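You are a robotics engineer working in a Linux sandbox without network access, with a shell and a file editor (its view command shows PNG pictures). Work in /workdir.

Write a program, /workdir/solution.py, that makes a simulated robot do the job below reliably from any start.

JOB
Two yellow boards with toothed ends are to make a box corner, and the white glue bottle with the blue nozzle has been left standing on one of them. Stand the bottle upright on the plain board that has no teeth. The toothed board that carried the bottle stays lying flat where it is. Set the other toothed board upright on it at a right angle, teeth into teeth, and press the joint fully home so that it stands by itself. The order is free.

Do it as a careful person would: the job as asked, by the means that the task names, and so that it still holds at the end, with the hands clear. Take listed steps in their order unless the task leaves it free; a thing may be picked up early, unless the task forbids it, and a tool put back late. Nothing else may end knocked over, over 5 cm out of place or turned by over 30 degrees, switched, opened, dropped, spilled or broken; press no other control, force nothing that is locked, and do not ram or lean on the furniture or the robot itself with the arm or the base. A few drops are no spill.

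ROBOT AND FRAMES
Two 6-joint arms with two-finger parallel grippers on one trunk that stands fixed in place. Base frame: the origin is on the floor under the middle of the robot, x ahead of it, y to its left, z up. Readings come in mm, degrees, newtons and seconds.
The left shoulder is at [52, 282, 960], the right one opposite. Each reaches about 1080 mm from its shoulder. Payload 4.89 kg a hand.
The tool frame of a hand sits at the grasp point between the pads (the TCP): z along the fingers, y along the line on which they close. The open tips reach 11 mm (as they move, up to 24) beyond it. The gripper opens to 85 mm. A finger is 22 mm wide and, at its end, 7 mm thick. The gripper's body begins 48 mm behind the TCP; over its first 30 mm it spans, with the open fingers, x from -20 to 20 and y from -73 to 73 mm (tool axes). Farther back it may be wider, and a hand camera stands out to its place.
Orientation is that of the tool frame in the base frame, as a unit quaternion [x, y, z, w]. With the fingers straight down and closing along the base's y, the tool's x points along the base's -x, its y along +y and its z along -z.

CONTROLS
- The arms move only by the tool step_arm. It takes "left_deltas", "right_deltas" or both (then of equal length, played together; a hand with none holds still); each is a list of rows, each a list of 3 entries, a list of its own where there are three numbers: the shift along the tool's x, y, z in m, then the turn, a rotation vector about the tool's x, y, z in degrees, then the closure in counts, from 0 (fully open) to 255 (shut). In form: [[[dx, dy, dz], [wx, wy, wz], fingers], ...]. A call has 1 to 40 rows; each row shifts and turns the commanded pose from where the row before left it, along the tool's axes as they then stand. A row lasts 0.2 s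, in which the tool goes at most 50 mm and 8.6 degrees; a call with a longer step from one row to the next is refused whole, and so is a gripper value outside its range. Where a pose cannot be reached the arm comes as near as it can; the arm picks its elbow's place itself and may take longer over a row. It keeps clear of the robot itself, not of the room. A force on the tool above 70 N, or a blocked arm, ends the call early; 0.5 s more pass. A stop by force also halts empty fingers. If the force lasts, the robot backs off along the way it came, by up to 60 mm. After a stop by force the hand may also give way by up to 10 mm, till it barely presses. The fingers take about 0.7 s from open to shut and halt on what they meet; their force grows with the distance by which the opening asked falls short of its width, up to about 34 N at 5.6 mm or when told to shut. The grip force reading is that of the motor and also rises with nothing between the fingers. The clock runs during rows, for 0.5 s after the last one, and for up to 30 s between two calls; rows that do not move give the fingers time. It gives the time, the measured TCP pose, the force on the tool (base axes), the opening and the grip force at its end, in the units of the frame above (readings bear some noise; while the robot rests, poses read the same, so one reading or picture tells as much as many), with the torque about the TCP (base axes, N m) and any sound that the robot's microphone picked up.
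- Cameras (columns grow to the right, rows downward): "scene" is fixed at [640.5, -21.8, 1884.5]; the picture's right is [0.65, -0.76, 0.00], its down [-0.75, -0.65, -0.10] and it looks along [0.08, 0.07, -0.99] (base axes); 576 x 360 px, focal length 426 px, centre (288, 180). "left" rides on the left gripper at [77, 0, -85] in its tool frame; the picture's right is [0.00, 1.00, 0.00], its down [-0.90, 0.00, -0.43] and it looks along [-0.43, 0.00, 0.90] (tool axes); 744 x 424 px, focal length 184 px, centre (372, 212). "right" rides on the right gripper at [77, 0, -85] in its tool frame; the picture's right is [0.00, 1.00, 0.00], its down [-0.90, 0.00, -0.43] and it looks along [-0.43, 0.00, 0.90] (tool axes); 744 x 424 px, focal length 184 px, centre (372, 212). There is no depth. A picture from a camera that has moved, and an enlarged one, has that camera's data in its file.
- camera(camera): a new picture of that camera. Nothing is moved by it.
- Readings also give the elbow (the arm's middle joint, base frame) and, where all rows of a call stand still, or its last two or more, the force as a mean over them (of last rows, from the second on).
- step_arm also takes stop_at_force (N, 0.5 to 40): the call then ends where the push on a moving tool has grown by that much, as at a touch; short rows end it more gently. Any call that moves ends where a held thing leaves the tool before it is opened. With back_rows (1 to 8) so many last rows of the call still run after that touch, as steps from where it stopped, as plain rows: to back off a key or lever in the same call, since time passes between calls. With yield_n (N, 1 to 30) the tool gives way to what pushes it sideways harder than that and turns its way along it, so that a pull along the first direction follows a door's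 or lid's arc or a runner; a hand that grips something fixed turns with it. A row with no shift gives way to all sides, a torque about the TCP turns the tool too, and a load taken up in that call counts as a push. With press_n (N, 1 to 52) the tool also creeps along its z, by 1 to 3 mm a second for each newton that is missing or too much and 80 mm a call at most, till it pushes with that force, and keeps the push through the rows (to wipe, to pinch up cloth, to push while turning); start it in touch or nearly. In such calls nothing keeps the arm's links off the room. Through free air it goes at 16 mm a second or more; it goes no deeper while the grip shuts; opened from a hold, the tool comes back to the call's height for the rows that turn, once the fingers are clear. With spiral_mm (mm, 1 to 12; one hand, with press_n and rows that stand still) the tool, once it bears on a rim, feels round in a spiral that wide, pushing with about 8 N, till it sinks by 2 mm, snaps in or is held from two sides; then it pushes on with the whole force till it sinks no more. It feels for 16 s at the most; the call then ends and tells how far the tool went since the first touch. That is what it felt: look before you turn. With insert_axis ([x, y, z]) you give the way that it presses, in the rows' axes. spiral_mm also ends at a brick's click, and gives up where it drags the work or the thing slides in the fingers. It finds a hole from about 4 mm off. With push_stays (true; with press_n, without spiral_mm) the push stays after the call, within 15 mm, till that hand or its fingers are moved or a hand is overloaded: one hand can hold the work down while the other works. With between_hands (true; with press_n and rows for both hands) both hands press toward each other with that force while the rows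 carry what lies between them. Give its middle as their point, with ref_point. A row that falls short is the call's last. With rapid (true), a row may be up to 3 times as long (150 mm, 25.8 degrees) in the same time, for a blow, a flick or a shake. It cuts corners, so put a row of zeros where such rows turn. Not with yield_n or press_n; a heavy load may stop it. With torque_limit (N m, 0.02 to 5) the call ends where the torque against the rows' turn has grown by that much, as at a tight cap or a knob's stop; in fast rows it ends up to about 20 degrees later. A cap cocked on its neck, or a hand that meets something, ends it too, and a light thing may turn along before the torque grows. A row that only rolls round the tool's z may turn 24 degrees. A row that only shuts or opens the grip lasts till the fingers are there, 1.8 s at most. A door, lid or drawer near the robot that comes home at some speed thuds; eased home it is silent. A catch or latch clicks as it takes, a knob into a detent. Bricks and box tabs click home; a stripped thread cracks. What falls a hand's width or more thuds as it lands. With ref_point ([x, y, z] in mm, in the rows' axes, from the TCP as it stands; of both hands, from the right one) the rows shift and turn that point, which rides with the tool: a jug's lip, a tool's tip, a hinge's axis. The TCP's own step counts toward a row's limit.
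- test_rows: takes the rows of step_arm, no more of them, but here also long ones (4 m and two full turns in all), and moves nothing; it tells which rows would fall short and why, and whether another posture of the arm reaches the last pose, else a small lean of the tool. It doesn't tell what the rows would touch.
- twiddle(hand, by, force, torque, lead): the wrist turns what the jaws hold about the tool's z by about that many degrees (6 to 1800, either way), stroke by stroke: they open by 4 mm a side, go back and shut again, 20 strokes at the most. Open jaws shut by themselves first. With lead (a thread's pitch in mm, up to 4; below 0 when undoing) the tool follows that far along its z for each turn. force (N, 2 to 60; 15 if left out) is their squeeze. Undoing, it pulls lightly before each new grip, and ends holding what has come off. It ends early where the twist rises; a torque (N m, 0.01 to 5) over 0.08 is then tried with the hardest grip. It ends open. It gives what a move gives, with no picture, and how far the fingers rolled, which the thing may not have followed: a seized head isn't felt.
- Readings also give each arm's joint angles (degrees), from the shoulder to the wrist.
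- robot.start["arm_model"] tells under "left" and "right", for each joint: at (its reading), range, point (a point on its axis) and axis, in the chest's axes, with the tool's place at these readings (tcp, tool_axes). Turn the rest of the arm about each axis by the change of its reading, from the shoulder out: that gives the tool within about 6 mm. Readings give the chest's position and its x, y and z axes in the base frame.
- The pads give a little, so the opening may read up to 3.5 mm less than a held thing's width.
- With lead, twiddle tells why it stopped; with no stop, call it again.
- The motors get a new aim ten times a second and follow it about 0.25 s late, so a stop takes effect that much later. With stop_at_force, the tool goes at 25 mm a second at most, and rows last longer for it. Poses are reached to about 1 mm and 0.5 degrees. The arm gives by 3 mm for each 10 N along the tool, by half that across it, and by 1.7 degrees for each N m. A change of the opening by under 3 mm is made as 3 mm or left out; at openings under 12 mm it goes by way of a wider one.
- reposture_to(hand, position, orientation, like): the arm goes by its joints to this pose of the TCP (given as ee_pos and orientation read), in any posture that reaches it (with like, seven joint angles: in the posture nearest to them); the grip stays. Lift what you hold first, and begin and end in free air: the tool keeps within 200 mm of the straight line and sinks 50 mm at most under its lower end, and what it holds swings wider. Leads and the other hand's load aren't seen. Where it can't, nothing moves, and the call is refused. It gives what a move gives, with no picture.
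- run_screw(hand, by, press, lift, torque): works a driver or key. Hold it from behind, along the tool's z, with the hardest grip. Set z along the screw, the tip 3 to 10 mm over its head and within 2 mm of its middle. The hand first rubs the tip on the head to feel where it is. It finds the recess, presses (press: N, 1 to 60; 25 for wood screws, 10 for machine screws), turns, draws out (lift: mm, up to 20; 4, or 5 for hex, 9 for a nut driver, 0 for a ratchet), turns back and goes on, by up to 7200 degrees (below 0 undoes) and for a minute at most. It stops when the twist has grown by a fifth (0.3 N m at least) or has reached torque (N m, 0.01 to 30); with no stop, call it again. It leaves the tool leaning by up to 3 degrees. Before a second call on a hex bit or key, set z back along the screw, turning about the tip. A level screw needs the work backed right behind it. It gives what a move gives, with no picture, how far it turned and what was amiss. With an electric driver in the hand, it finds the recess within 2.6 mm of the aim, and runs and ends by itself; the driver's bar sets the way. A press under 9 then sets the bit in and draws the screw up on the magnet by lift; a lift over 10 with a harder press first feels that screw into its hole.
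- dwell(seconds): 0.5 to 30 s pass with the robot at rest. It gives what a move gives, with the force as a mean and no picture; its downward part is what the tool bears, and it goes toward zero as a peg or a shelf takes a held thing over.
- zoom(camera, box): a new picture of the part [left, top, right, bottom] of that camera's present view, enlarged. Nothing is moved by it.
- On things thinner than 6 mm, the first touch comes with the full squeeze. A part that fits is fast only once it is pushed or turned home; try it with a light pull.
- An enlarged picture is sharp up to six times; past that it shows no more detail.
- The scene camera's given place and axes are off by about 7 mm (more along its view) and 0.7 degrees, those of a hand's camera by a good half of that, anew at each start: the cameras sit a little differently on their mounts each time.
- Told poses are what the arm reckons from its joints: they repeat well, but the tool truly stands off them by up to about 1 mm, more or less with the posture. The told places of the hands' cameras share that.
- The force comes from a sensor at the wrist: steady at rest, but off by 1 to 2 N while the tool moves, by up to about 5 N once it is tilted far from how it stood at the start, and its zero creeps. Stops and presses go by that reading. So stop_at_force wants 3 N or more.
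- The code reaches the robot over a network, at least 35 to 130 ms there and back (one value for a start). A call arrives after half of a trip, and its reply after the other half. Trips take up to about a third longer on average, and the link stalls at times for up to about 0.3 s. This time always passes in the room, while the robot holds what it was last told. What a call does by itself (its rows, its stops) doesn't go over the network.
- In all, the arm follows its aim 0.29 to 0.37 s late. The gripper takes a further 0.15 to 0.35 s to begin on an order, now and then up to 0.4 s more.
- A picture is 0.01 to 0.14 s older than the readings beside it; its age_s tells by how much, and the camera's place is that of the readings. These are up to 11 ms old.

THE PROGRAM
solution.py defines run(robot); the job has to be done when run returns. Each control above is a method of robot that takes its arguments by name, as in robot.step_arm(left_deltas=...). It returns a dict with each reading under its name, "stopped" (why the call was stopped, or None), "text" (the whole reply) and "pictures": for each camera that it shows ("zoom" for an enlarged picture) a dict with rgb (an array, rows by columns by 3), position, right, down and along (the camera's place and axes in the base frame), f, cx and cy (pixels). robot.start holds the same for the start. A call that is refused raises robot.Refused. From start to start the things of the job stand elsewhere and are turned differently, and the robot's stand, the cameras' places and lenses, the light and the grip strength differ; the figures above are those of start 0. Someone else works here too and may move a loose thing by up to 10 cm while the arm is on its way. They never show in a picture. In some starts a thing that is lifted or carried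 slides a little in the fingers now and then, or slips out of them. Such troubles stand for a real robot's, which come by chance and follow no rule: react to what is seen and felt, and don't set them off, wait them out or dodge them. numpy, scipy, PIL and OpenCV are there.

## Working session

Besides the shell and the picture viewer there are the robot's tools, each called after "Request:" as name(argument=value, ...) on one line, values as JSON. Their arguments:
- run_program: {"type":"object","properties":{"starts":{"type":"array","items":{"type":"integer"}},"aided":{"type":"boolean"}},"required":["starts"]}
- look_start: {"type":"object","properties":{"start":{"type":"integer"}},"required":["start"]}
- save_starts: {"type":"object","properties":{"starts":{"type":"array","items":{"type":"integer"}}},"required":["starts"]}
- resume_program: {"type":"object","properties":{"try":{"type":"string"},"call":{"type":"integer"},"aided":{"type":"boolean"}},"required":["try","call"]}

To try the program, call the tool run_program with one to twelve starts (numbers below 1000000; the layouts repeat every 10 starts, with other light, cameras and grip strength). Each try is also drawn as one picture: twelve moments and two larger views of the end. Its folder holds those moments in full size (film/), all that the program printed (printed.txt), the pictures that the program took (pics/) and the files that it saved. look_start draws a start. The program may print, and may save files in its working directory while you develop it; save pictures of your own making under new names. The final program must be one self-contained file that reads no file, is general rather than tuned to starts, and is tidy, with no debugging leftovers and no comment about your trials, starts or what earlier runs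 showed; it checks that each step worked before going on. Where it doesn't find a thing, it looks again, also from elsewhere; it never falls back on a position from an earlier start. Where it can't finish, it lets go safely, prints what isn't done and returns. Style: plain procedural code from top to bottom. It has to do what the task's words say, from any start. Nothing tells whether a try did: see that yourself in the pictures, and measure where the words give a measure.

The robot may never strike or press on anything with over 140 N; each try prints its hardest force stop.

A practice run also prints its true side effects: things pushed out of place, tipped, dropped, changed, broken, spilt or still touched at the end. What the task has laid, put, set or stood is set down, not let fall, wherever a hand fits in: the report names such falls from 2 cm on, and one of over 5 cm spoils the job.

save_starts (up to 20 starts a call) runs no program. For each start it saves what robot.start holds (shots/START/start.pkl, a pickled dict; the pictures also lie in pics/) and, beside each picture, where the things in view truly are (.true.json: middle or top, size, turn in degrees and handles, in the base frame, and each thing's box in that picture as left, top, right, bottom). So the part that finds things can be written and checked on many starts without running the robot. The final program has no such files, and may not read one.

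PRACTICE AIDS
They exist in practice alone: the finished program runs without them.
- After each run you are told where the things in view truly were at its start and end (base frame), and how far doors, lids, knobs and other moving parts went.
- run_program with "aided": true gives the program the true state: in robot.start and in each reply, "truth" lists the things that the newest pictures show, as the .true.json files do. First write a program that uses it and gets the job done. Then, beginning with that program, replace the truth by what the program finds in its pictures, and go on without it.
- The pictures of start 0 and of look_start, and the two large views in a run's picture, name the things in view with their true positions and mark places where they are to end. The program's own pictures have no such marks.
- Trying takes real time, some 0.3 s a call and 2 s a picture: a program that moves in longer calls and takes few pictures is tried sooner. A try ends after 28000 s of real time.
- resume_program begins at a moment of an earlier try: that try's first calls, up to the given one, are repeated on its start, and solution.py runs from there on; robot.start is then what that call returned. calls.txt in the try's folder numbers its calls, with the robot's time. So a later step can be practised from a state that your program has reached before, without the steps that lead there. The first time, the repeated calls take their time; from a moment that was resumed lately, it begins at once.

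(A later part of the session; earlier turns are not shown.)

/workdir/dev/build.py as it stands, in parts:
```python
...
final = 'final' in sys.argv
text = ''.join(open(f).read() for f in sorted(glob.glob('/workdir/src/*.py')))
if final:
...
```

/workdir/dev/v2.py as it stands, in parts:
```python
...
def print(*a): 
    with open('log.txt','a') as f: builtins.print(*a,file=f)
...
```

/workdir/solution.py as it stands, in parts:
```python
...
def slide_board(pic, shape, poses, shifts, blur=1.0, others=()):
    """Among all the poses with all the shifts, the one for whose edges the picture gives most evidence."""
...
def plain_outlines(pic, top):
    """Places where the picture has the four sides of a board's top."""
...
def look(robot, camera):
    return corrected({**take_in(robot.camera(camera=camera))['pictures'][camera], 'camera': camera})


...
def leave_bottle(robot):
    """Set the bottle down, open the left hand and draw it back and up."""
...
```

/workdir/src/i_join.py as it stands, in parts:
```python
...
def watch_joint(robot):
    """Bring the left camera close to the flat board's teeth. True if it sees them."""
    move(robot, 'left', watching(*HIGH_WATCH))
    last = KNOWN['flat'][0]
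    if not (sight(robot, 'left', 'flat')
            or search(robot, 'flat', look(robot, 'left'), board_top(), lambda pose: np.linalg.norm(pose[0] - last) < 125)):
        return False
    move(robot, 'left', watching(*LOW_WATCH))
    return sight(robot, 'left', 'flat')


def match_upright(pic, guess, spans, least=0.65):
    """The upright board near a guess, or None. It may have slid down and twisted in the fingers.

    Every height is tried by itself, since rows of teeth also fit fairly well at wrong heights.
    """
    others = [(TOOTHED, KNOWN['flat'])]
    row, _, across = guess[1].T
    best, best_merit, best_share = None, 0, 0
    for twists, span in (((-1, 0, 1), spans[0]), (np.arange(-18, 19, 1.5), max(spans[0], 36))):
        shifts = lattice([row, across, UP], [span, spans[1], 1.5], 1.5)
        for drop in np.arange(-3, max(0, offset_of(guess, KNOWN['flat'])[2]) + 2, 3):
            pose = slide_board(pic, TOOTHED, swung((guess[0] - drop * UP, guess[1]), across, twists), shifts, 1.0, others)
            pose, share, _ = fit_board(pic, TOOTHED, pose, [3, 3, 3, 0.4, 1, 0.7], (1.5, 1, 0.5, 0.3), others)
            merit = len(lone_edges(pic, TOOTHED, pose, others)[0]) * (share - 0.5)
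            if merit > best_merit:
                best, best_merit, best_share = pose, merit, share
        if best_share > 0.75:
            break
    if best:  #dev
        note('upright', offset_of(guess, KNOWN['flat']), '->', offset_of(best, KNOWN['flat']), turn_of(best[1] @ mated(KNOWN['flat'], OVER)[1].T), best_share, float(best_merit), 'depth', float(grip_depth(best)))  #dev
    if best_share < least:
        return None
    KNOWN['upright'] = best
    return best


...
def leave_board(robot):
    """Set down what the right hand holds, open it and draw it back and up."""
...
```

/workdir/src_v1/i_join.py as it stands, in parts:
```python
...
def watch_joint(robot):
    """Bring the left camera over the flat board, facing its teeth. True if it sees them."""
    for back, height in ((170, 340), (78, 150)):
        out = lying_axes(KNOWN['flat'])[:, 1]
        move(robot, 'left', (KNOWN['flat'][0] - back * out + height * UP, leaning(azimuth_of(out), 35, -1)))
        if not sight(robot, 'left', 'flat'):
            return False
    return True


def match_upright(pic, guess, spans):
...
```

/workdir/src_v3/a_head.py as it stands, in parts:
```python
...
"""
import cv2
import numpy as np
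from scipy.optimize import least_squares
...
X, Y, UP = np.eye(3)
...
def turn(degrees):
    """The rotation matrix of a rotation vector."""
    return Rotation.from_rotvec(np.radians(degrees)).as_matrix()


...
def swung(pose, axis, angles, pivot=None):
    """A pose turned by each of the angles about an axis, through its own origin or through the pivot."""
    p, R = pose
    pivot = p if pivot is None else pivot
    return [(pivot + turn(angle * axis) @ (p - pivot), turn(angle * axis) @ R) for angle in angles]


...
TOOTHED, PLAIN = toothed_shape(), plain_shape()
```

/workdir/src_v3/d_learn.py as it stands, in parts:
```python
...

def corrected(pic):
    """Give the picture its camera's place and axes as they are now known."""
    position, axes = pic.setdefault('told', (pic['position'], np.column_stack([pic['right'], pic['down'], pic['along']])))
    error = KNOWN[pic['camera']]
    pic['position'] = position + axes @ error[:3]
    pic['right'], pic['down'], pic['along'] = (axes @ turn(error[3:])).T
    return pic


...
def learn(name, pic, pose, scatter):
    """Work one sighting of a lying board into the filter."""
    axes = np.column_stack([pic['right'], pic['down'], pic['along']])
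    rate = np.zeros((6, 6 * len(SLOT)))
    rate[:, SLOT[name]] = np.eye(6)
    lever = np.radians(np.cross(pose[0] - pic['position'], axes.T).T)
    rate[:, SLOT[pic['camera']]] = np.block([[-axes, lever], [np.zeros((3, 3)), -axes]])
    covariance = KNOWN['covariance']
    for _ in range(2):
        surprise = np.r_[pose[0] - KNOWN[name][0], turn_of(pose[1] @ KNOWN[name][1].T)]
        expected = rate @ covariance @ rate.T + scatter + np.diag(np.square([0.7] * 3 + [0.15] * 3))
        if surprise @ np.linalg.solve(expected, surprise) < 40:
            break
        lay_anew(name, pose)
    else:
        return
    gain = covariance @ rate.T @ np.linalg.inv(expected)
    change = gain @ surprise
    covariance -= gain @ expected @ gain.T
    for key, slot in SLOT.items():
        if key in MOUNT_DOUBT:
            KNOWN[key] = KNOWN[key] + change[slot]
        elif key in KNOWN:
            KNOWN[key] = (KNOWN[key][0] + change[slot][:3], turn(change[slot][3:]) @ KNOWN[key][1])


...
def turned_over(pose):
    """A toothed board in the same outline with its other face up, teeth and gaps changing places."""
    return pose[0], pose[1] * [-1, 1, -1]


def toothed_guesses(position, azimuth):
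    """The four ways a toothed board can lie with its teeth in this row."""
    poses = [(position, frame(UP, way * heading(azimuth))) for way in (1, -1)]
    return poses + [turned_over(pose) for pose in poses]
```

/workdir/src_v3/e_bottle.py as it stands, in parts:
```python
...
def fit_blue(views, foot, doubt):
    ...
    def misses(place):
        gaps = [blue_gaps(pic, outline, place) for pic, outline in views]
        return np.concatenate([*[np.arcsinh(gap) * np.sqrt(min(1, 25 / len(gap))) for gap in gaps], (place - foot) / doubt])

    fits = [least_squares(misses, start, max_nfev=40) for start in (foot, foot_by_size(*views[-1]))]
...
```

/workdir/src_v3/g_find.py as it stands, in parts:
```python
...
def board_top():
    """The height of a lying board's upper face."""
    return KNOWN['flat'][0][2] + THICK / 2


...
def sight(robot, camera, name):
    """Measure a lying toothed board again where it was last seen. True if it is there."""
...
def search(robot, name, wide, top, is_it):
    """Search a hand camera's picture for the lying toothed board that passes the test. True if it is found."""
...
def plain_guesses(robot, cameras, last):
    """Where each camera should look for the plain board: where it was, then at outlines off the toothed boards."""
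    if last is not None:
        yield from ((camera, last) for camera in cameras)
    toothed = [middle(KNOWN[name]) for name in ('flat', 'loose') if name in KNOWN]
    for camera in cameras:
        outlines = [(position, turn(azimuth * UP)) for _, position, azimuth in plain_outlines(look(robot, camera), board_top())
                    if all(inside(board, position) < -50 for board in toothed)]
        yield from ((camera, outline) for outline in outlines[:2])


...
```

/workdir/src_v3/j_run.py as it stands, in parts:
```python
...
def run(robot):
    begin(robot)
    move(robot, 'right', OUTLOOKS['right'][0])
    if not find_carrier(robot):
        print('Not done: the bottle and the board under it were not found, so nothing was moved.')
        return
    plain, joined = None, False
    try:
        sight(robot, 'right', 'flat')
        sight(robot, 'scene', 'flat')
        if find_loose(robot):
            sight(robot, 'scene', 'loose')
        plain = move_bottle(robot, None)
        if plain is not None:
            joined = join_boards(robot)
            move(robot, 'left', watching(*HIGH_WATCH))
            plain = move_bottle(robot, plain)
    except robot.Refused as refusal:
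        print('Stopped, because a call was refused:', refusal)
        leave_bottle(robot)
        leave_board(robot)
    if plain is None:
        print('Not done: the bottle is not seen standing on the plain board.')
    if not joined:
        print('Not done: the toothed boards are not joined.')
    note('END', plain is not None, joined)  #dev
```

```bash
cd /workdir && python3 - <<'E'
def sub(p,a,b):
    s=open('/workdir/src/'+p).read(); assert s.count(a)==1,(p,a); open('/workdir/src/'+p,'w').write(s.replace(a,b))
sub('d_learn.py',"""    position, axes = pic.setdefault('told', (pic['position'], np.column_stack([pic['right'], pic['down'], pic['along']])))
""","""    position, axes = pic.setdefault('told', (pic['position'], camera_axes(pic)))
""")
sub('d_learn.py',"""def corrected(pic):""","""def camera_axes(pic):
    return np.column_stack([pic['right'], pic['down'], pic['along']])


def corrected(pic):""")
sub('d_learn.py',"""    axes = np.column_stack([pic['right'], pic['down'], pic['along']])
    rate""","""    axes = camera_axes(pic)
    rate""")
sub('d_learn.py',"""    return poses + [turned_over(pose) for pose in poses]
""","""    return poses + [turned_over(pose) for pose in poses]

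""")
sub('e_bottle.py',"""        return np.concatenate([*[np.arcsinh(gap) * np.sqrt(min(1, 25 / len(gap))) for gap in gaps], (place - foot) / doubt])
""","""        softened = [np.arcsinh(gap) * np.sqrt(min(1, 25 / len(gap))) for gap in gaps]
        return np.concatenate([*softened, (place - foot) / doubt])
""")
sub('g_find.py',"""        outlines = [(position, turn(azimuth * UP)) for _, position, azimuth in plain_outlines(look(robot, camera), board_top())
                    if all""","""        found = plain_outlines(look(robot, camera), board_top())
        outlines = [(position, turn(azimuth * UP)) for _, position, azimuth in found
                    if all""")
sub('i_join.py',"""    if not (sight(robot, 'left', 'flat')
            or search(robot, 'flat', look(robot, 'left'), board_top(), lambda pose: np.linalg.norm(pose[0] - last) < 125)):
        return False
""","""    if not sight(robot, 'left', 'flat'):
        wide = look(robot, 'left')
        if not search(robot, 'flat', wide, board_top(), lambda pose: np.linalg.norm(pose[0] - last) < 125):
            return False
""")
sub('i_join.py',"""            pose = slide_board(pic, TOOTHED, swung((guess[0] - drop * UP, guess[1]), across, twists), shifts, 1.0, others)
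""","""            poses = swung((guess[0] - drop * UP, guess[1]), across, twists)
            pose = slide_board(pic, TOOTHED, poses, shifts, 1.0, others)
""")
sub('j_run.py',"""        leave_bottle(robot)
        leave_board(robot)
""","""        for leave in (leave_bottle, leave_board):
            with suppress(robot.Refused):
                leave(robot)
""")
sub('a_head.py',"""import cv2
""","""from contextlib import suppress

import cv2
""")
E
python3 dev/build.py && awk 'length>120 && !/#dev/' solution.py
```

```text
1250 lines
```

Request:
run_program(starts=[57,58,59,60,61,62,63,64,65,66,67,68])

```text
start 57: the program ran to its end; ended at 154 s after 122 calls; force stops 0; side effects: none; picture: runs/031_start57/film.png
truly, at the start (base frame, mm): glue bottle middle [710.0, 30.0, 976.0], turned -90.0 degrees; uncut blank middle [854.0, 377.0, 879.0], turned 51.0 degrees; yellow pine side board middle [697.0, -10.0, 879.0], turned -90.0 degrees; yellow pine end board middle [865.0, -233.0, 879.0], turned 90.0 degrees
truly, at the end (base frame, mm): glue bottle middle [858.0, 376.0, 976.0], turned -65.0 degrees; uncut blank middle [854.0, 377.0, 879.0], turned 52.0 degrees; yellow pine side board middle [697.0, -10.0, 879.0], turned -90.0 degrees; yellow pine end board middle [697.0, -103.0, 973.0], turned -90.0 degrees

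start 58: the program ran to its end; ended at 158 s after 128 calls; force stops 0; side effects: none; picture: runs/031_start58/film.png
truly, at the start (base frame, mm): glue bottle middle [760.0, 80.0, 976.0], turned -90.0 degrees; uncut blank middle [822.0, 318.0, 879.0], turned 52.0 degrees; yellow pine side board middle [747.0, 40.0, 879.0], turned -90.0 degrees
truly, at the end (base frame, mm): glue bottle middle [823.0, 315.0, 976.0], turned -70.0 degrees; uncut blank middle [822.0, 318.0, 879.0], turned 52.0 degrees; yellow pine side board middle [748.0, 40.0, 879.0], turned -90.0 degrees; yellow pine end board middle [748.0, -53.0, 973.0], turned -90.0 degrees

start 59: the program ran to its end; ended at 153 s after 116 calls; force stops 0; side effects: none; picture: runs/031_start59/film.png
truly, at the start (base frame, mm): glue bottle middle [710.0, 30.0, 976.0], turned -90.0 degrees; uncut blank middle [761.0, 308.0, 879.0], turned -148.0 degrees; yellow pine side board middle [697.0, -10.0, 879.0], turned -90.0 degrees
truly, at the end (base frame, mm): glue bottle middle [767.0, 308.0, 976.0], turned -70.0 degrees; uncut blank middle [761.0, 308.0, 879.0], turned -148.0 degrees; yellow pine side board middle [698.0, -10.0, 879.0], turned -90.0 degrees; yellow pine end board middle [698.0, -103.0, 973.0], turned -90.0 degrees

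start 60: the program ran to its end; ended at 538 s after 304 calls; force stops 0; side effects: none; picture: runs/031_start60/film.png
truly, at the start (base frame, mm): glue bottle middle [710.0, 30.0, 976.0], turned -90.0 degrees; uncut blank middle [760.0, 303.0, 879.0], turned 12.0 degrees; yellow pine side board middle [697.0, -10.0, 879.0], turned -90.0 degrees
truly, at the end (base frame, mm): glue bottle middle [762.0, 300.0, 976.0], turned -71.0 degrees; uncut blank middle [760.0, 303.0, 879.0], turned 12.0 degrees; yellow pine side board middle [698.0, -11.0, 879.0], turned -90.0 degrees; yellow pine end board middle [698.0, -107.0, 973.0], turned -90.0 degrees
Not done: the toothed boards are not joined.

start 61: the program ran to its end; ended at 146 s after 112 calls; force stops 0; side effects: none; picture: runs/031_start61/film.png
truly, at the start (base frame, mm): glue bottle middle [710.0, -20.0, 976.0], turned -90.0 degrees; uncut blank middle [798.0, 259.0, 879.0], turned 178.0 degrees; yellow pine side board middle [697.0, -60.0, 879.0], turned -90.0 degrees
truly, at the end (base frame, mm): glue bottle middle [799.0, 256.0, 976.0], turned -74.0 degrees; uncut blank middle [798.0, 259.0, 879.0], turned 178.0 degrees; yellow pine side board middle [698.0, -60.0, 879.0], turned -90.0 degrees; yellow pine end board middle [698.0, -153.0, 973.0], turned -90.0 degrees

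start 62: the program ran to its end; ended at 177 s after 142 calls; force stops 0; side effects: none; picture: runs/031_start62/film.png
truly, at the start (base frame, mm): glue bottle middle [760.0, 30.0, 976.0], turned -90.0 degrees; uncut blank middle [809.0, 482.0, 879.0], turned -72.0 degrees; yellow pine side board middle [747.0, -10.0, 879.0], turned -90.0 degrees
truly, at the end (base frame, mm): glue bottle middle [808.0, 483.0, 976.0], turned -57.0 degrees; uncut blank middle [809.0, 482.0, 879.0], turned -72.0 degrees; yellow pine side board middle [748.0, -10.0, 879.0], turned -90.0 degrees; yellow pine end board middle [748.0, -103.0, 973.0], turned -90.0 degrees

start 63: the program ran to its end; ended at 141 s after 114 calls; force stops 0; side effects: none; picture: runs/031_start63/film.png
truly, at the start (base frame, mm): glue bottle middle [710.0, 30.0, 976.0], turned -90.0 degrees; uncut blank middle [762.0, 277.0, 879.0], turned -152.0 degrees; yellow pine side board middle [697.0, -10.0, 879.0], turned -90.0 degrees; yellow pine end board middle [865.0, -233.0, 879.0], turned 90.0 degrees
truly, at the end (base frame, mm): glue bottle middle [761.0, 275.0, 976.0], turned -73.0 degrees; uncut blank middle [762.0, 277.0, 879.0], turned -152.0 degrees; yellow pine side board middle [698.0, -10.0, 879.0], turned -90.0 degrees; yellow pine end board middle [698.0, -103.0, 973.0], turned -90.0 degrees

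start 64: the program ran to its end; ended at 151 s after 120 calls; force stops 0; side effects: none; picture: runs/031_start64/film.png
truly, at the start (base frame, mm): glue bottle middle [660.0, -20.0, 976.0], turned -90.0 degrees; uncut blank middle [744.0, 406.0, 879.0], turned -60.0 degrees; yellow pine side board middle [647.0, -60.0, 879.0], turned -90.0 degrees
truly, at the end (base frame, mm): glue bottle middle [745.0, 405.0, 976.0], turned -61.0 degrees; uncut blank middle [744.0, 406.0, 879.0], turned -60.0 degrees; yellow pine side board middle [647.0, -60.0, 879.0], turned -90.0 degrees; yellow pine end board middle [647.0, -153.0, 973.0], turned -90.0 degrees

start 65: the program ran to its end; ended at 145 s after 112 calls; force stops 0; side effects: none; picture: runs/031_start65/film.png
truly, at the start (base frame, mm): glue bottle middle [710.0, -20.0, 976.0], turned -90.0 degrees; uncut blank middle [745.0, 256.0, 879.0], turned 89.0 degrees; yellow pine side board middle [697.0, -60.0, 879.0], turned -90.0 degrees
truly, at the end (base frame, mm): glue bottle middle [752.0, 254.0, 976.0], turned -74.0 degrees; uncut blank middle [745.0, 256.0, 879.0], turned 89.0 degrees; yellow pine side board middle [698.0, -60.0, 879.0], turned -90.0 degrees; yellow pine end board middle [698.0, -153.0, 973.0], turned -90.0 degrees

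start 66: the program ran to its end; ended at 165 s after 137 calls; force stops 0; side effects: none; picture: runs/031_start66/film.png
truly, at the start (base frame, mm): glue bottle middle [760.0, 80.0, 976.0], turned -90.0 degrees; uncut blank middle [863.0, 329.0, 879.0], turned 109.0 degrees; yellow pine side board middle [747.0, 40.0, 879.0], turned -90.0 degrees; yellow pine end board middle [915.0, -183.0, 879.0], turned 90.0 degrees
truly, at the end (base frame, mm): glue bottle middle [865.0, 328.0, 976.0], turned -69.0 degrees; uncut blank middle [863.0, 329.0, 879.0], turned 109.0 degrees; yellow pine side board middle [748.0, 40.0, 879.0], turned -90.0 degrees; yellow pine end board middle [748.0, -53.0, 973.0], turned -90.0 degrees

start 67: the program ran to its end; ended at 154 s after 118 calls; force stops 0; side effects: none; picture: runs/031_start67/film.png
truly, at the start (base frame, mm): glue bottle middle [710.0, 30.0, 976.0], turned -90.0 degrees; uncut blank middle [854.0, 377.0, 879.0], turned 51.0 degrees; yellow pine side board middle [697.0, -10.0, 879.0], turned -90.0 degrees; yellow pine end board middle [865.0, -233.0, 879.0], turned 90.0 degrees
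truly, at the end (base frame, mm): glue bottle middle [857.0, 374.0, 976.0], turned -65.0 degrees; uncut blank middle [854.0, 377.0, 879.0], turned 52.0 degrees; yellow pine side board middle [698.0, -10.0, 879.0], turned -90.0 degrees; yellow pine end board middle [698.0, -103.0, 973.0], turned -90.0 degrees

start 68: the program ran to its end; ended at 147 s after 110 calls; force stops 0; side effects: none; picture: runs/031_start68/film.png
truly, at the start (base frame, mm): glue bottle middle [760.0, 80.0, 976.0], turned -90.0 degrees; uncut blank middle [822.0, 318.0, 879.0], turned 52.0 degrees; yellow pine side board middle [747.0, 40.0, 879.0], turned -90.0 degrees; yellow pine end board middle [915.0, -183.0, 879.0], turned 90.0 degrees
truly, at the end (base frame, mm): glue bottle middle [823.0, 316.0, 976.0], turned -70.0 degrees; uncut blank middle [822.0, 318.0, 879.0], turned 52.0 degrees; yellow pine side board middle [748.0, 41.0, 879.0], turned -90.0 degrees; yellow pine end board middle [748.0, -53.0, 973.0], turned -90.0 degrees
```

```bash
cd /workdir && python3 dev/scan.py 031 | cut -c1-420; awk '/leftview/{f=1} f{print; n++} n>95{exit}' runs/031_start60/log.txt | sed 's/stopped in row/STOP/; s/(right hand): the force on the tool changed by as much as was asked.*//' | cut -c1-190
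```

```text
031_start57  True True 153.9 surv 3 srch 2 sight 0.82 plain 0.85 bmis 0.24 [] up 0.84 nj 10 fl 0.84 [0.0, 0.36, 0.16] [] ['snap'] stops []
031_start58  True True 157.8 surv 3 srch 2 sight 0.80 plain 0.84 bmis 0.19 [] up 0.87 nj 17 fl 0.83 [-0.06, 0.32, 0.23] ['86s z5:-5 x-0 r+0'] ['snap'] stops []
031_start59  True True 152.1 surv 3 srch 2 sight 0.79 plain 0.88 bmis 0.35 [] up 0.87 nj 9 fl 0.87 [-0.17, 0.35, 0.07] [] ['snap'] stops []
031_start60  True False 537.9 surv 4 srch 2 sight 0.80 plain 0.88 bmis 0.24 ['58s -4'] up 0.88 nj 34 fl 0.31 [-0.33, -1.71, 0.13] ['113s z4:-3 x-1 r-0', '133s z24:-23 x+3 r-0', '146s z9:-9 x-0 r+0', '158s z9:-9 x-0 r+0', '169s z9:-9 x-0 r+0', '174s z21:-21 x+0 r+0', '197s z9:-9 x-0 r+0', '209s z9:-9 x-0 r+0', '220s z9:-9 x-0 r+0', '225s z21:-21 x-0 r+0', '248s z9:-9 x-0 r-0', '260s z9:-9 x-0 r+0', '271s z9:-9 x-0 r-0
031_start61  True True 145.3 surv 3 srch 2 sight 0.76 plain 0.89 bmis 0.20 [] up 0.92 nj 7 fl 0.92 [-0.03, 0.45, 0.06] [] ['snap'] stops []
031_start62  True True 176.7 surv 3 srch 2 sight 0.62 plain 0.84 bmis 0.29 [] up 0.83 nj 17 fl 0.84 [-0.08, 0.44, -0.01] [] ['snap'] stops []
031_start63  True True 140.6 surv 3 srch 2 sight 0.78 plain 0.4 bmis 0.39 [] up 0.90 nj 7 fl 0.93 [-0.06, 0.28, 0.21] [] ['snap'] stops []
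031_start64  True True 150.7 surv 3 srch 2 sight 0.79 plain 0.84 bmis 0.45 [] up 0.85 nj 7 fl 0.85 [-0.06, 0.36, 0.23] [] ['snap'] stops []
031_start65  True True 144.6 surv 3 srch 2 sight 0.79 plain 0.79 bmis 0.29 [] up 0.83 nj 8 fl 0.87 [-0.05, 0.51, -0.02] ['90s z6:-6 x-3 r+0', '95s z4:-3 x-3 r+0', '107s z22:-6 x+0 r+0', '117s z16:-3 x+1 r+0'] ['snap'] stops []
031_start66  True True 164.4 surv 3 srch 2 sight 0.77 plain 0.24 bmis 0.26 [] up 0.87 nj 17 fl 0.79 [0.03, 0.66, 0.15] [] ['snap'] stops []
031_start67  True True 153.6 surv 3 srch 2 sight 0.78 plain 0.87 bmis 0.28 [] up 0.90 nj 8 fl 0.87 [0.05, 0.77, 0.04] [] ['snap'] stops []
031_start68  True True 146.3 surv 3 srch 2 sight 0.78 plain 0.82 bmis 0.24 [] up 0.89 nj 7 fl 0.87 [-0.09, 0.24, 0.25] [] ['snap'] stops []
 106.9 leftview [-0.28, 0.07, 0.92] 0.9
 108.7 move right [865.2, -323.4, 879.1] off [0.0, 0.0, 0.2] [0.04, -0.11, -0.11] F [-3.3, 3.0, 8.2] w 18.8 
 113.4 move right [865.6, -135.5, 1065.7] off [0.24, 0.48, 0.35] [-0.0, 0.18, 0.41] F [-3.0, 1.9, -1.1] w 18.8 
 113.4 upright [-167.54, 32.53, 3.94] -> [-169.0, 30.99, 1.06] [0.21, -0.32, 0.5] 0.93 161.0 depth 9.88
 115.6 move right [810.8, -135.7, 1067.9] off [0.5, -0.23, -0.71] [0.17, 0.08, -0.01] F [-2.6, 2.3, -1.8] w 18.8 
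 115.6 upright [-112.9, 31.34, 3.27] -> [-112.78, 30.51, 3.46] [0.21, 0.07, -0.11] 0.94 108.5 depth 10.06
 117.8 move right [753.8, -136.1, 1068.0] off [-0.4, 0.13, -0.43] [-0.3, -0.08, -0.08] F [-2.6, 2.6, -1.3] w 18.8 
 117.8 upright [-56.26, 32.59, 3.56] -> [-56.93, 33.42, 3.09] [-0.25, 0.13, 0.14] 0.91 82.5 depth 9.59
 120.0 move right [696.7, -136.0, 1069.0] off [0.27, 0.46, 0.11] [-0.25, 0.13, 0.14] F [-3.0, 2.2, -1.6] w 18.8 
 120.0 upright [0.17, 33.35, 4.11] -> [0.26, 33.81, 3.74] [-0.28, 0.33, 0.11] 0.95 77.5 depth 9.23
 121.8 move right [696.7, -136.1, 1065.5] off [0.0, -0.1, 44.5] [0.0, -0.11, 0.0] F [-3.0, 2.8, -0.8] w 18.8 STOP 4 
 123.1 move right [696.7, -136.1, 1065.5] off [0.0, 0.0, 0.0] [0.11, 0.0, 0.04] F [-2.7, 3.0, 2.6] w 34.6 
 123.1 upright [-0.08, 33.91, 0.24] -> [-0.27, 33.8, 0.46] [-0.28, 0.08, 0.18] 0.9 71.5 depth 9.45
 126.4 move right [697.6, -136.2, 1044.7] off [-0.19, -0.02, -0.25] [0.23, 0.0, -0.16] F [0.0, 0.3, 0.5] w 34.6 
 127.7 move right [697.6, -136.2, 1044.7] off [0.0, 0.0, 0.0] [-0.0, -0.11, -0.0] F [0.2, 0.0, 0.2] w 19.1 
 127.7 upright [-0.27, 33.8, 0.46] -> [-0.22, 33.63, 0.59] [-0.27, 0.05, 0.23] 0.88 68.12 depth 30.37
 129.4 move right [697.7, -136.4, 1067.2] off [0.1, -0.2, 0.04] [0.0, 0.11, 0.0] F [0.4, -0.3, -4.0] w 19.1 
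 129.4 upright [0.01, 33.83, 23.09] -> [-0.23, 33.31, 23.09] [-0.3, -0.06, 0.25] 0.9 100.0 depth 30.38
 129.4 joint [-0.55, 33.44, 22.73] flat [697.03, -103.26, 879.36] 0.91
 132.9 move right [697.6, -106.5, 1068.0] off [0.29, -0.54, 0.49] [0.0, -0.11, -0.11] F [0.8, -1.1, 0.6] w 18.8 STOP 10 
 132.9 upright [-0.72, 3.54, 23.54] -> [2.05, 4.5, 0.31] [-0.31, -0.16, -0.08] 0.89 28.5 depth 7.16
 132.9 joint [2.24, 3.62, 0.26] flat [697.24, -104.15, 879.42] 0.31
 132.9 joint [-0.37, -1.52, 0.28] flat [694.59, -109.27, 879.4] 0.96
 137.8 move right [698.1, -106.6, 1054.7] off [0.5, -0.1, 10.7] [0.11, -0.46, -0.0] F [0.9, -1.8, 20.7] w 18.8 
 139.7 move right [698.1, -106.7, 1054.6] off [0.0, -0.1, -0.1] [-0.11, 0.0, -0.0] F [0.8, -0.3, 0.2] w 49.5 
 141.2 move right [693.9, -108.9, 1030.2] off [-0.64, 0.32, -10.67] [0.12, 0.34, 0.25] F [0.3, -0.2, 0.2] w 49.5 
 144.3 move right [694.3, -108.7, 1026.5] off [-0.24, 0.52, 25.63] [0.0, 0.0, 0.25] F [-1.8, -0.4, 3.7] w 49.5 STOP 13 
 146.2 move right [694.8, -108.9, 1108.9] off [0.26, 0.32, -0.97] [0.0, 0.34, -0.21] F [0.5, -0.1, -0.1] w 49.5 
 146.2 upright [0.0, 0.0, 9.0] -> [-0.39, -1.59, 0.25] [-0.0, 0.06, 0.45] 1.0 32.0 depth -33.78
 146.2 joint [-0.29, -1.59, 0.21] flat [694.69, -109.27, 879.43] 1.0
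 147.4 move right [694.8, -108.8, 1108.9] off [0.0, 0.1, 0.0] [0.0, 0.0, 0.0] F [0.6, -0.1, -0.6] w 49.5 
 151.0 move right [694.7, -109.3, 1041.5] off [0.06, -0.07, 0.6] [-0.0, -0.23, -0.29] F [0.7, 0.5, 0.5] w 49.5 
 155.7 move right [694.6, -109.3, 1026.7] off [-0.04, -0.07, 25.8] [-0.0, -0.23, -0.29] F [-2.0, -0.5, 3.9] w 49.5 STOP 21 
 157.6 move right [694.8, -110.3, 1108.7] off [0.16, -1.07, -1.2] [0.0, 0.23, 0.29] F [0.6, -0.4, -0.2] w 49.5 
 157.6 upright [0.0, 0.0, 9.0] -> [-0.33, -1.61, 0.18] [-0.01, 0.04, 0.38] 1.0 32.0 depth -33.61
 157.6 joint [-0.28, -1.61, 0.18] flat [694.74, -109.27, 879.43] 1.0
 158.8 move right [694.8, -110.3, 1108.6] off [0.0, 0.0, -0.1] [0.0, 0.0, 0.0] F [0.6, -0.4, 0.0] w 49.5 
 162.4 move right [694.8, -109.1, 1041.5] off [0.11, 0.12, 0.59] [0.0, 0.23, 0.28] F [0.9, -0.1, 0.3] w 49.5 
 167.1 move right [695.5, -108.6, 1026.5] off [0.81, 0.62, 25.59] [0.11, -0.34, 0.16] F [-0.8, -0.8, 3.6] w 49.5 STOP 21 
 169.0 move right [694.7, -108.6, 1109.1] off [0.01, 0.62, -0.81] [-0.46, 0.35, -0.41] F [0.0, 0.0, -0.7] w 49.5 
 169.0 upright [-0.0, -0.0, 9.0] -> [-0.32, -1.61, 0.17] [-0.02, 0.04, 0.39] 1.0 32.0 depth -34.02
 169.0 joint [-0.29, -1.61, 0.19] flat [694.77, -109.27, 879.42] 1.0
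 170.2 move right [694.7, -108.6, 1109.1] off [0.0, 0.0, 0.0] [0.0, 0.0, 0.0] F [0.3, 0.4, -0.6] w 49.5 
 171.9 move right [694.8, -108.8, 1179.1] off [-0.26, -0.68, 0.16] [0.0, 0.0, 0.0] F [0.1, -0.1, -0.4] w 49.5 
 173.8 move right [619.6, -250.0, 1199.6] off [-0.4, 0.0, -0.4] [0.17, -0.29, 0.27] F [-1.1, 1.9, 0.7] w 49.5 
 173.8 upright [-0.29, -1.61, 21.05] -> [-0.29, -1.41, 0.29] [-0.0, 0.1, 0.16] 1.0 43.0 depth -124.25
 177.6 move right [696.2, -108.5, 1154.9] off [0.82, -0.7, -0.28] [0.11, -0.12, -0.35] F [0.7, -0.3, 0.2] w 85.1 
 182.9 move right [695.4, -108.4, 1045.1] off [0.02, -0.6, -0.08] [0.12, 0.23, 0.1] F [0.4, -0.4, 0.3] w 85.1 
 184.6 move right [695.3, -108.4, 1045.2] off [-0.1, 0.0, 0.1] [0.0, 0.0, 0.0] F [0.5, -0.3, 0.7] w 19.1 
 184.6 upright [-0.29, -1.41, 0.29] -> [-0.21, -1.39, 0.12] [0.05, 0.08, 0.32] 1.0 32.0 depth 29.81
 184.6 joint [-0.23, -1.39, 0.11] flat [694.75, -109.27, 879.43] 1.0
 188.7 move right [695.7, -107.8, 1037.2] off [0.4, 0.6, 16.0] [-0.34, -0.23, 0.12] F [-2.4, 0.0, 3.2] w 18.8 STOP 17 
 190.0 move right [695.7, -107.7, 1036.1] off [0.0, 0.1, -1.1] [-0.0, 0.0, 0.11] F [0.0, -0.2, 0.6] w 49.5 
 191.1 move right [695.0, -109.1, 1041.0] off [0.3, 0.12, 0.09] [-0.23, 0.0, -0.07] F [0.1, 0.0, -0.2] w 49.5 
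 195.5 move right [695.0, -108.0, 1027.0] off [0.3, 1.22, 26.09] [0.46, -0.12, -0.07] F [-2.4, -0.2, 4.5] w 49.5 STOP 19 
 197.4 move right [694.9, -109.6, 1109.3] off [0.2, -0.38, -0.61] [-0.0, -0.11, -0.07] F [1.1, -0.6, 0.1] w 49.5 
 197.4 upright [0.0, 0.0, 9.0] -> [-0.43, -1.39, 0.04] [0.01, 0.04, 0.35] 1.0 32.0 depth -34.36
 197.4 joint [-0.27, -1.39, 0.1] flat [694.92, -109.28, 879.37] 1.0
 198.6 move right [694.9, -109.6, 1109.2] off [0.0, 0.0, -0.1] [0.0, 0.0, 0.0] F [0.6, -0.5, 0.2] w 49.5 
 202.3 move right [695.3, -109.3, 1040.5] off [0.44, -0.08, -0.35] [-0.11, 0.34, -0.11] F [0.6, -0.2, 0.4] w 49.5 
 206.7 move right [695.5, -109.4, 1026.5] off [0.64, -0.18, 25.65] [0.0, 0.0, -0.11] F [-1.4, -0.9, 3.8] w 49.5 STOP 20 
 208.6 move right [694.4, -109.5, 1109.2] off [-0.46, -0.28, -0.65] [-0.0, -0.11, 0.35] F [0.3, -0.2, -0.4] w 49.5 
 208.6 upright [-0.0, 0.0, 9.0] -> [-0.28, -1.57, 0.13] [-0.01, 0.02, 0.31] 1.0 32.0 depth -34.22
 208.6 joint [-0.29, -1.57, 0.07] flat [694.91, -109.28, 879.43] 1.0
 209.8 move right [694.4, -109.5, 1109.3] off [0.0, 0.0, 0.1] [0.0, 0.0, 0.0] F [0.3, -0.2, -0.6] w 49.5 
 213.5 move right [694.6, -109.5, 1040.7] off [-0.26, -0.27, -0.21] [-0.0, -0.11, -0.13] F [0.5, -0.6, 0.4] w 49.5 
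 217.9 move right [695.5, -108.9, 1026.4] off [0.64, 0.33, 25.49] [0.34, -0.23, -0.01] F [1.0, -0.6, 2.7] w 49.5 STOP 19 
 219.8 move right [694.6, -109.1, 1109.4] off [-0.26, 0.13, -0.51] [-0.23, 0.35, 0.44] F [0.3, -0.6, -0.3] w 49.5 
 219.8 upright [0.0, 0.0, 9.0] -> [-0.37, -1.55, 0.2] [-0.0, 0.03, 0.33] 1.0 32.0 depth -34.3
 219.8 joint [-0.28, -1.55, 0.2] flat [695.0, -109.28, 879.43] 0.98
 221.0 move right [694.6, -109.1, 1109.3] off [0.0, 0.0, -0.1] [0.0, 0.0, 0.0] F [0.3, -0.9, 0.1] w 49.5 
 222.7 move right [695.0, -108.7, 1178.7] off [0.04, 0.16, -0.26] [0.0, 0.0, 0.0] F [0.5, -0.1, -0.6] w 49.5 
 224.6 move right [619.2, -249.9, 1200.4] off [-0.8, 0.1, 0.4] [0.02, -0.07, -0.11] F [-1.6, 1.8, 1.2] w 49.5 
 224.6 upright [-0.28, -1.55, 21.05] -> [-0.41, -1.65, 0.31] [-0.01, 0.09, 0.15] 1.0 43.0 depth -125.02
 228.3 move right [696.3, -107.7, 1154.9] off [0.6, -0.15, -0.31] [-0.11, 0.0, -0.07] F [0.1, -0.5, 0.1] w 85.1 
 233.6 move right [696.1, -107.8, 1044.8] off [0.4, -0.25, -0.41] [-0.0, -0.11, -0.07] F [0.8, 0.1, 0.7] w 85.1 
 235.5 move right [696.1, -107.8, 1044.8] off [0.0, 0.0, 0.0] [0.0, 0.0, 0.0] F [0.7, 0.1, 0.1] w 19.1 
 235.5 upright [-0.41, -1.65, 0.31] -> [-0.42, -1.74, 0.34] [0.01, -0.03, 0.23] 1.0 32.0 depth 30.45
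 235.5 joint [-0.31, -1.74, 0.13] flat [695.11, -109.28, 879.64] 0.98
 239.8 move right [696.5, -107.2, 1032.6] off [0.4, 0.6, 11.8] [-0.0, -0.46, 0.11] F [-1.9, -1.2, 23.0] w 18.8 
 241.9 move right [696.4, -107.2, 1032.6] off [-0.1, 0.0, 0.0] [0.0, 0.0, 0.0] F [0.2, -0.5, 0.9] w 49.5 
 243.2 move right [694.7, -109.5, 1030.0] off [-0.36, -0.25, -11.11] [-0.11, 0.46, -0.4] F [0.2, -0.1, 0.8] w 49.5 
 246.4 move right [695.0, -109.1, 1026.6] off [-0.06, 0.15, 25.49] [0.23, 0.23, -0.29] F [-1.5, -0.4, 3.7] w 49.5 STOP 13 
 248.3 move right [694.9, -110.1, 1109.4] off [-0.16, -0.85, -0.71] [-0.23, -0.11, 0.74] F [0.4, 0.0, -0.3] w 49.5 
 248.3 upright [0.0, 0.0, 9.0] -> [-0.45, -1.93, 0.22] [-0.01, -0.03, 0.1] 1.0 32.0 depth -34.07
 248.3 joint [-0.35, -1.93, 0.14] flat [695.21, -109.28, 879.72] 0.98
 249.5 move right [694.9, -110.0, 1109.4] off [0.0, 0.1, 0.0] [0.0, 0.0, 0.0] F [0.6, 0.0, -0.4] w 49.5 
 253.1 move right [694.9, -108.8, 1041.8] off [-0.26, 0.47, 0.61] [0.12, 0.11, -0.17] F [0.3, -0.1, 0.6] w 49.5 
 257.9 move right [695.5, -108.5, 1026.6] off [0.34, 0.77, 25.41] [0.46, -0.35, -0.17] F [0.1, -0.4, 3.0] w 49.5 STOP 21 
 259.8 move right [694.8, -108.9, 1109.4] off [-0.36, 0.37, -0.79] [-0.23, 0.12, -0.17] F [1.1, -0.2, -0.3] w 49.5 
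 259.8 upright [0.0, -0.0, 9.0] -> [-0.44, -1.93, 0.14] [0.01, 0.09, 0.03] 1.0 32.0 depth -34.07
 259.8 joint [-0.3, -1.93, 0.14] flat [695.36, -109.28, 879.72] 1.0
 260.9 move right [694.9, -108.9, 1109.3] off [0.1, 0.0, -0.1] [0.0, 0.0, 0.0] F [0.6, -0.1, -0.3] w 49.5 
 264.5 move right [695.0, -109.1, 1041.5] off [-0.31, 0.17, 0.31] [-0.23, 0.23, 0.24] F [0.5, -0.4, 0.1] w 49.5 
 269.2 move right [695.6, -109.2, 1026.7] off [0.29, 0.07, 25.51] [0.23, -0.34, 0.36] F [-0.3, -0.4, 3.5] w 49.5 STOP 21 
 271.1 move right [695.5, -108.9, 1109.3] off [0.19, 0.37, -0.89] [-0.34, 0.46, -0.21] F [0.2, -0.7, -0.9] w 49.5 
```

View /workdir/runs/031_start60/film.png

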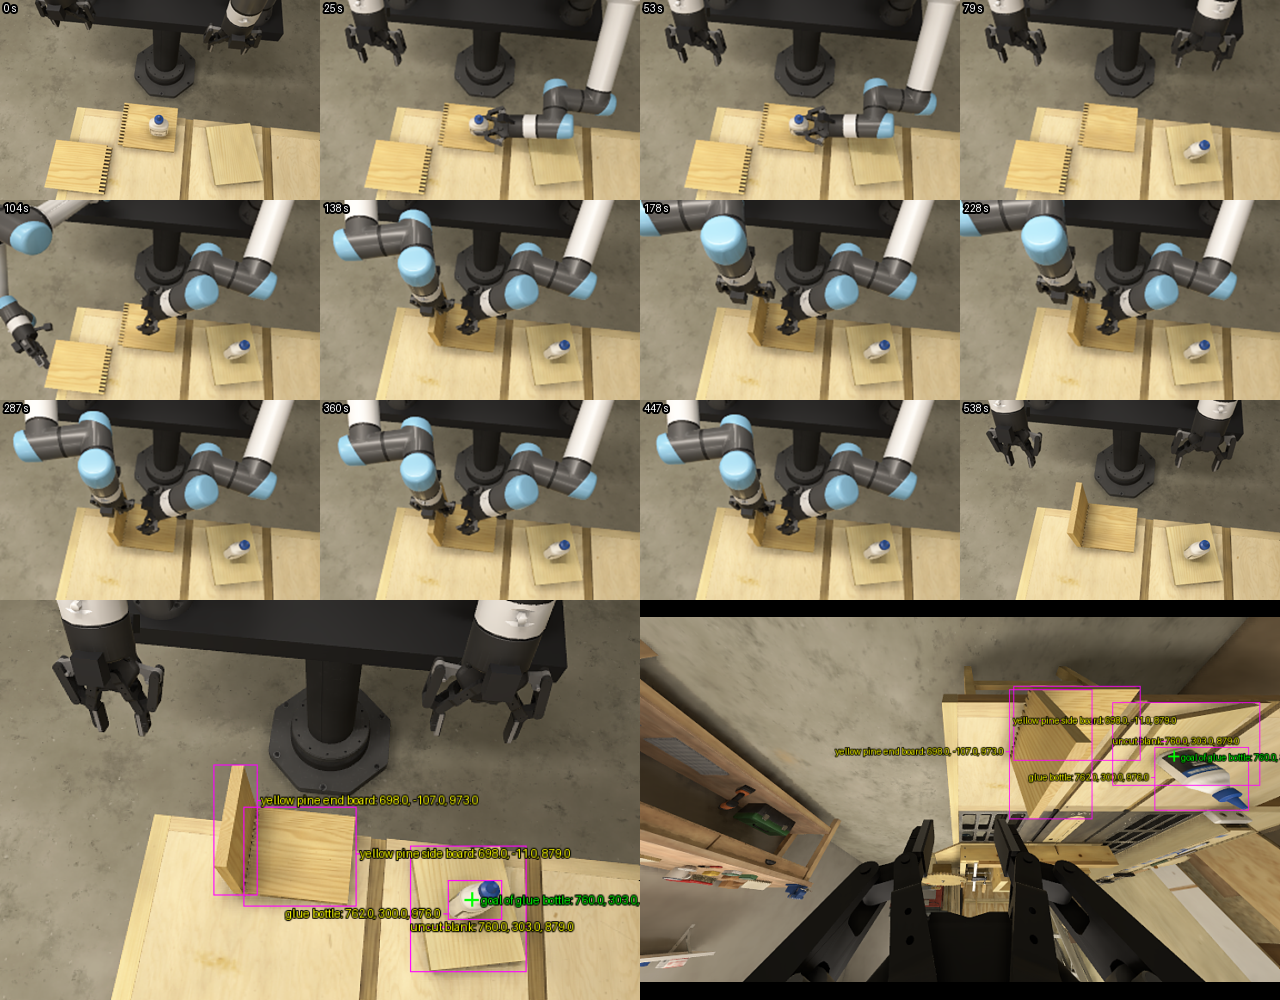

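```bash
cd /workdir; cat dev/h.py; grep -n "13[0-9]\.[0-9]" runs/031_start60/calls.txt | cut -c1-200 | head -20; ls runs/031_start60/pics | grep png | sed -n 55,80p
```

```text
import json, cv2, numpy as np, glob, re, time, os, sys
np.set_printoptions(precision=2, suppress=True, linewidth=200)
def lib():
    g={}
    for f in sorted(glob.glob('/workdir/src/*.py')): exec(compile(open(f).read(),f,'exec'),g)
    return g
def load(path,camera=None):
    p=json.load(open(path[:-4]+'.json'))
    for k in ('position','right','down','along'): p[k]=np.array(p[k],float)
    p['rgb']=cv2.imread(path)[:,:,::-1].copy()
    p['camera']=camera or path[:-4].split('_')[-1]
    return p
def truth(start):
    T={}
    for f in glob.glob('/workdir/shots/%d/pics/*.true.json'%(start%10))+glob.glob('/workdir/shots/%d/pics/*.true.json'%(start%10+10)):
        for t in json.load(open(f))['things']: T[t['name'].replace('yellow pine ','')]=t
    if 'end board' not in T: T['end board']={'centre':list(np.array(T['side board']['centre'])+[168,-223,0]),'yaw':90}
    return T
def draw(g,pic,boards,scale=1):
    im=cv2.resize(pic['rgb'],None,fx=scale,fy=scale,interpolation=cv2.INTER_CUBIC)
    for k,b in enumerate(boards):
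        uv=g['seen_edges'](pic,*b,2,boards)[3]
        for u in uv: cv2.circle(im,(int((u[0]*scale-.5)*16),int((u[1]*scale-.5)*16)),10,[(255,0,0),(0,0,255),(0,160,0)][k%3],-1,cv2.LINE_AA,4)
    return im[:,:,::-1]
111:111 132.9 s step_arm
112:112 132.9 s zoom
113:113 137.8 s step_arm
114:114 139.7 s step_arm
109_zoom.png
113_zoom.png
115_zoom.png
117_zoom.png
120_zoom.png
123_zoom.png
127_zoom.png
129_zoom.png
131_zoom.png
139_zoom.png
145_zoom.png
151_zoom.png
155_zoom.png
160_zoom.png
167_zoom.png
173_zoom.png
179_zoom.png
183_zoom.png
188_zoom.png
195_zoom.png
201_zoom.png
206_zoom.png
211_zoom.png
215_zoom.png
222_zoom.png
228_zoom.png
```

```bash
cd /workdir && ls runs/031_start60/pics | sed -n 95,116p | tr '\n' ' '; sed -n 105,113p runs/031_start60/calls.txt; tail -c 600 runs/031_start60/pics/109_zoom.json; ls runs/031_start67/pics | grep zoom.png | tail -8 | tr '\n' ' '; python3 - <<'E'
import cv2,numpy as np,glob
a=cv2.imread('runs/031_start60/pics/109_zoom.png'); b=cv2.imread('runs/031_start60/pics/113_zoom.png')
print(a.shape,b.shape)
cv2.imwrite('m.png',np.vstack([cv2.resize(x,(1200,int(1200*x.shape[0]/x.shape[1])),interpolation=cv2.INTER_CUBIC) for x in (a,b)]))
E
```

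```text
090_zoom.json 090_zoom.png 092_zoom.json 092_zoom.png 095_zoom.json 095_zoom.png 097_zoom.json 097_zoom.png 100_zoom.json 100_zoom.png 102_zoom.json 102_zoom.png 105_zoom.json 105_zoom.png 109_zoom.json 109_zoom.png 113_zoom.json 113_zoom.png 115_zoom.json 115_zoom.png 117_zoom.json 117_zoom.png 105 123.1 s zoom
106 126.4 s step_arm
107 127.7 s step_arm
108 127.7 s zoom
109 129.4 s step_arm
110 129.4 s zoom
111 132.9 s step_arm
112 132.9 s zoom
113 137.8 s step_arm
{"position": [696.8, 86.8, 1055.3], "right": [1.0, -0.0049, -0.0036], "down": [0.0007, -0.4921, 0.8705], "along": [-0.0061, -0.8704, -0.4921], "f": 816.1, "cx": -110.7, "cy": 256.3, "age_s": 0.019}114_zoom.png 116_zoom.png 119_zoom.png 121_zoom.png 123_zoom.png 131_zoom.png 138_zoom.png 140_zoom.png (424, 744, 3) (424, 744, 3)
```

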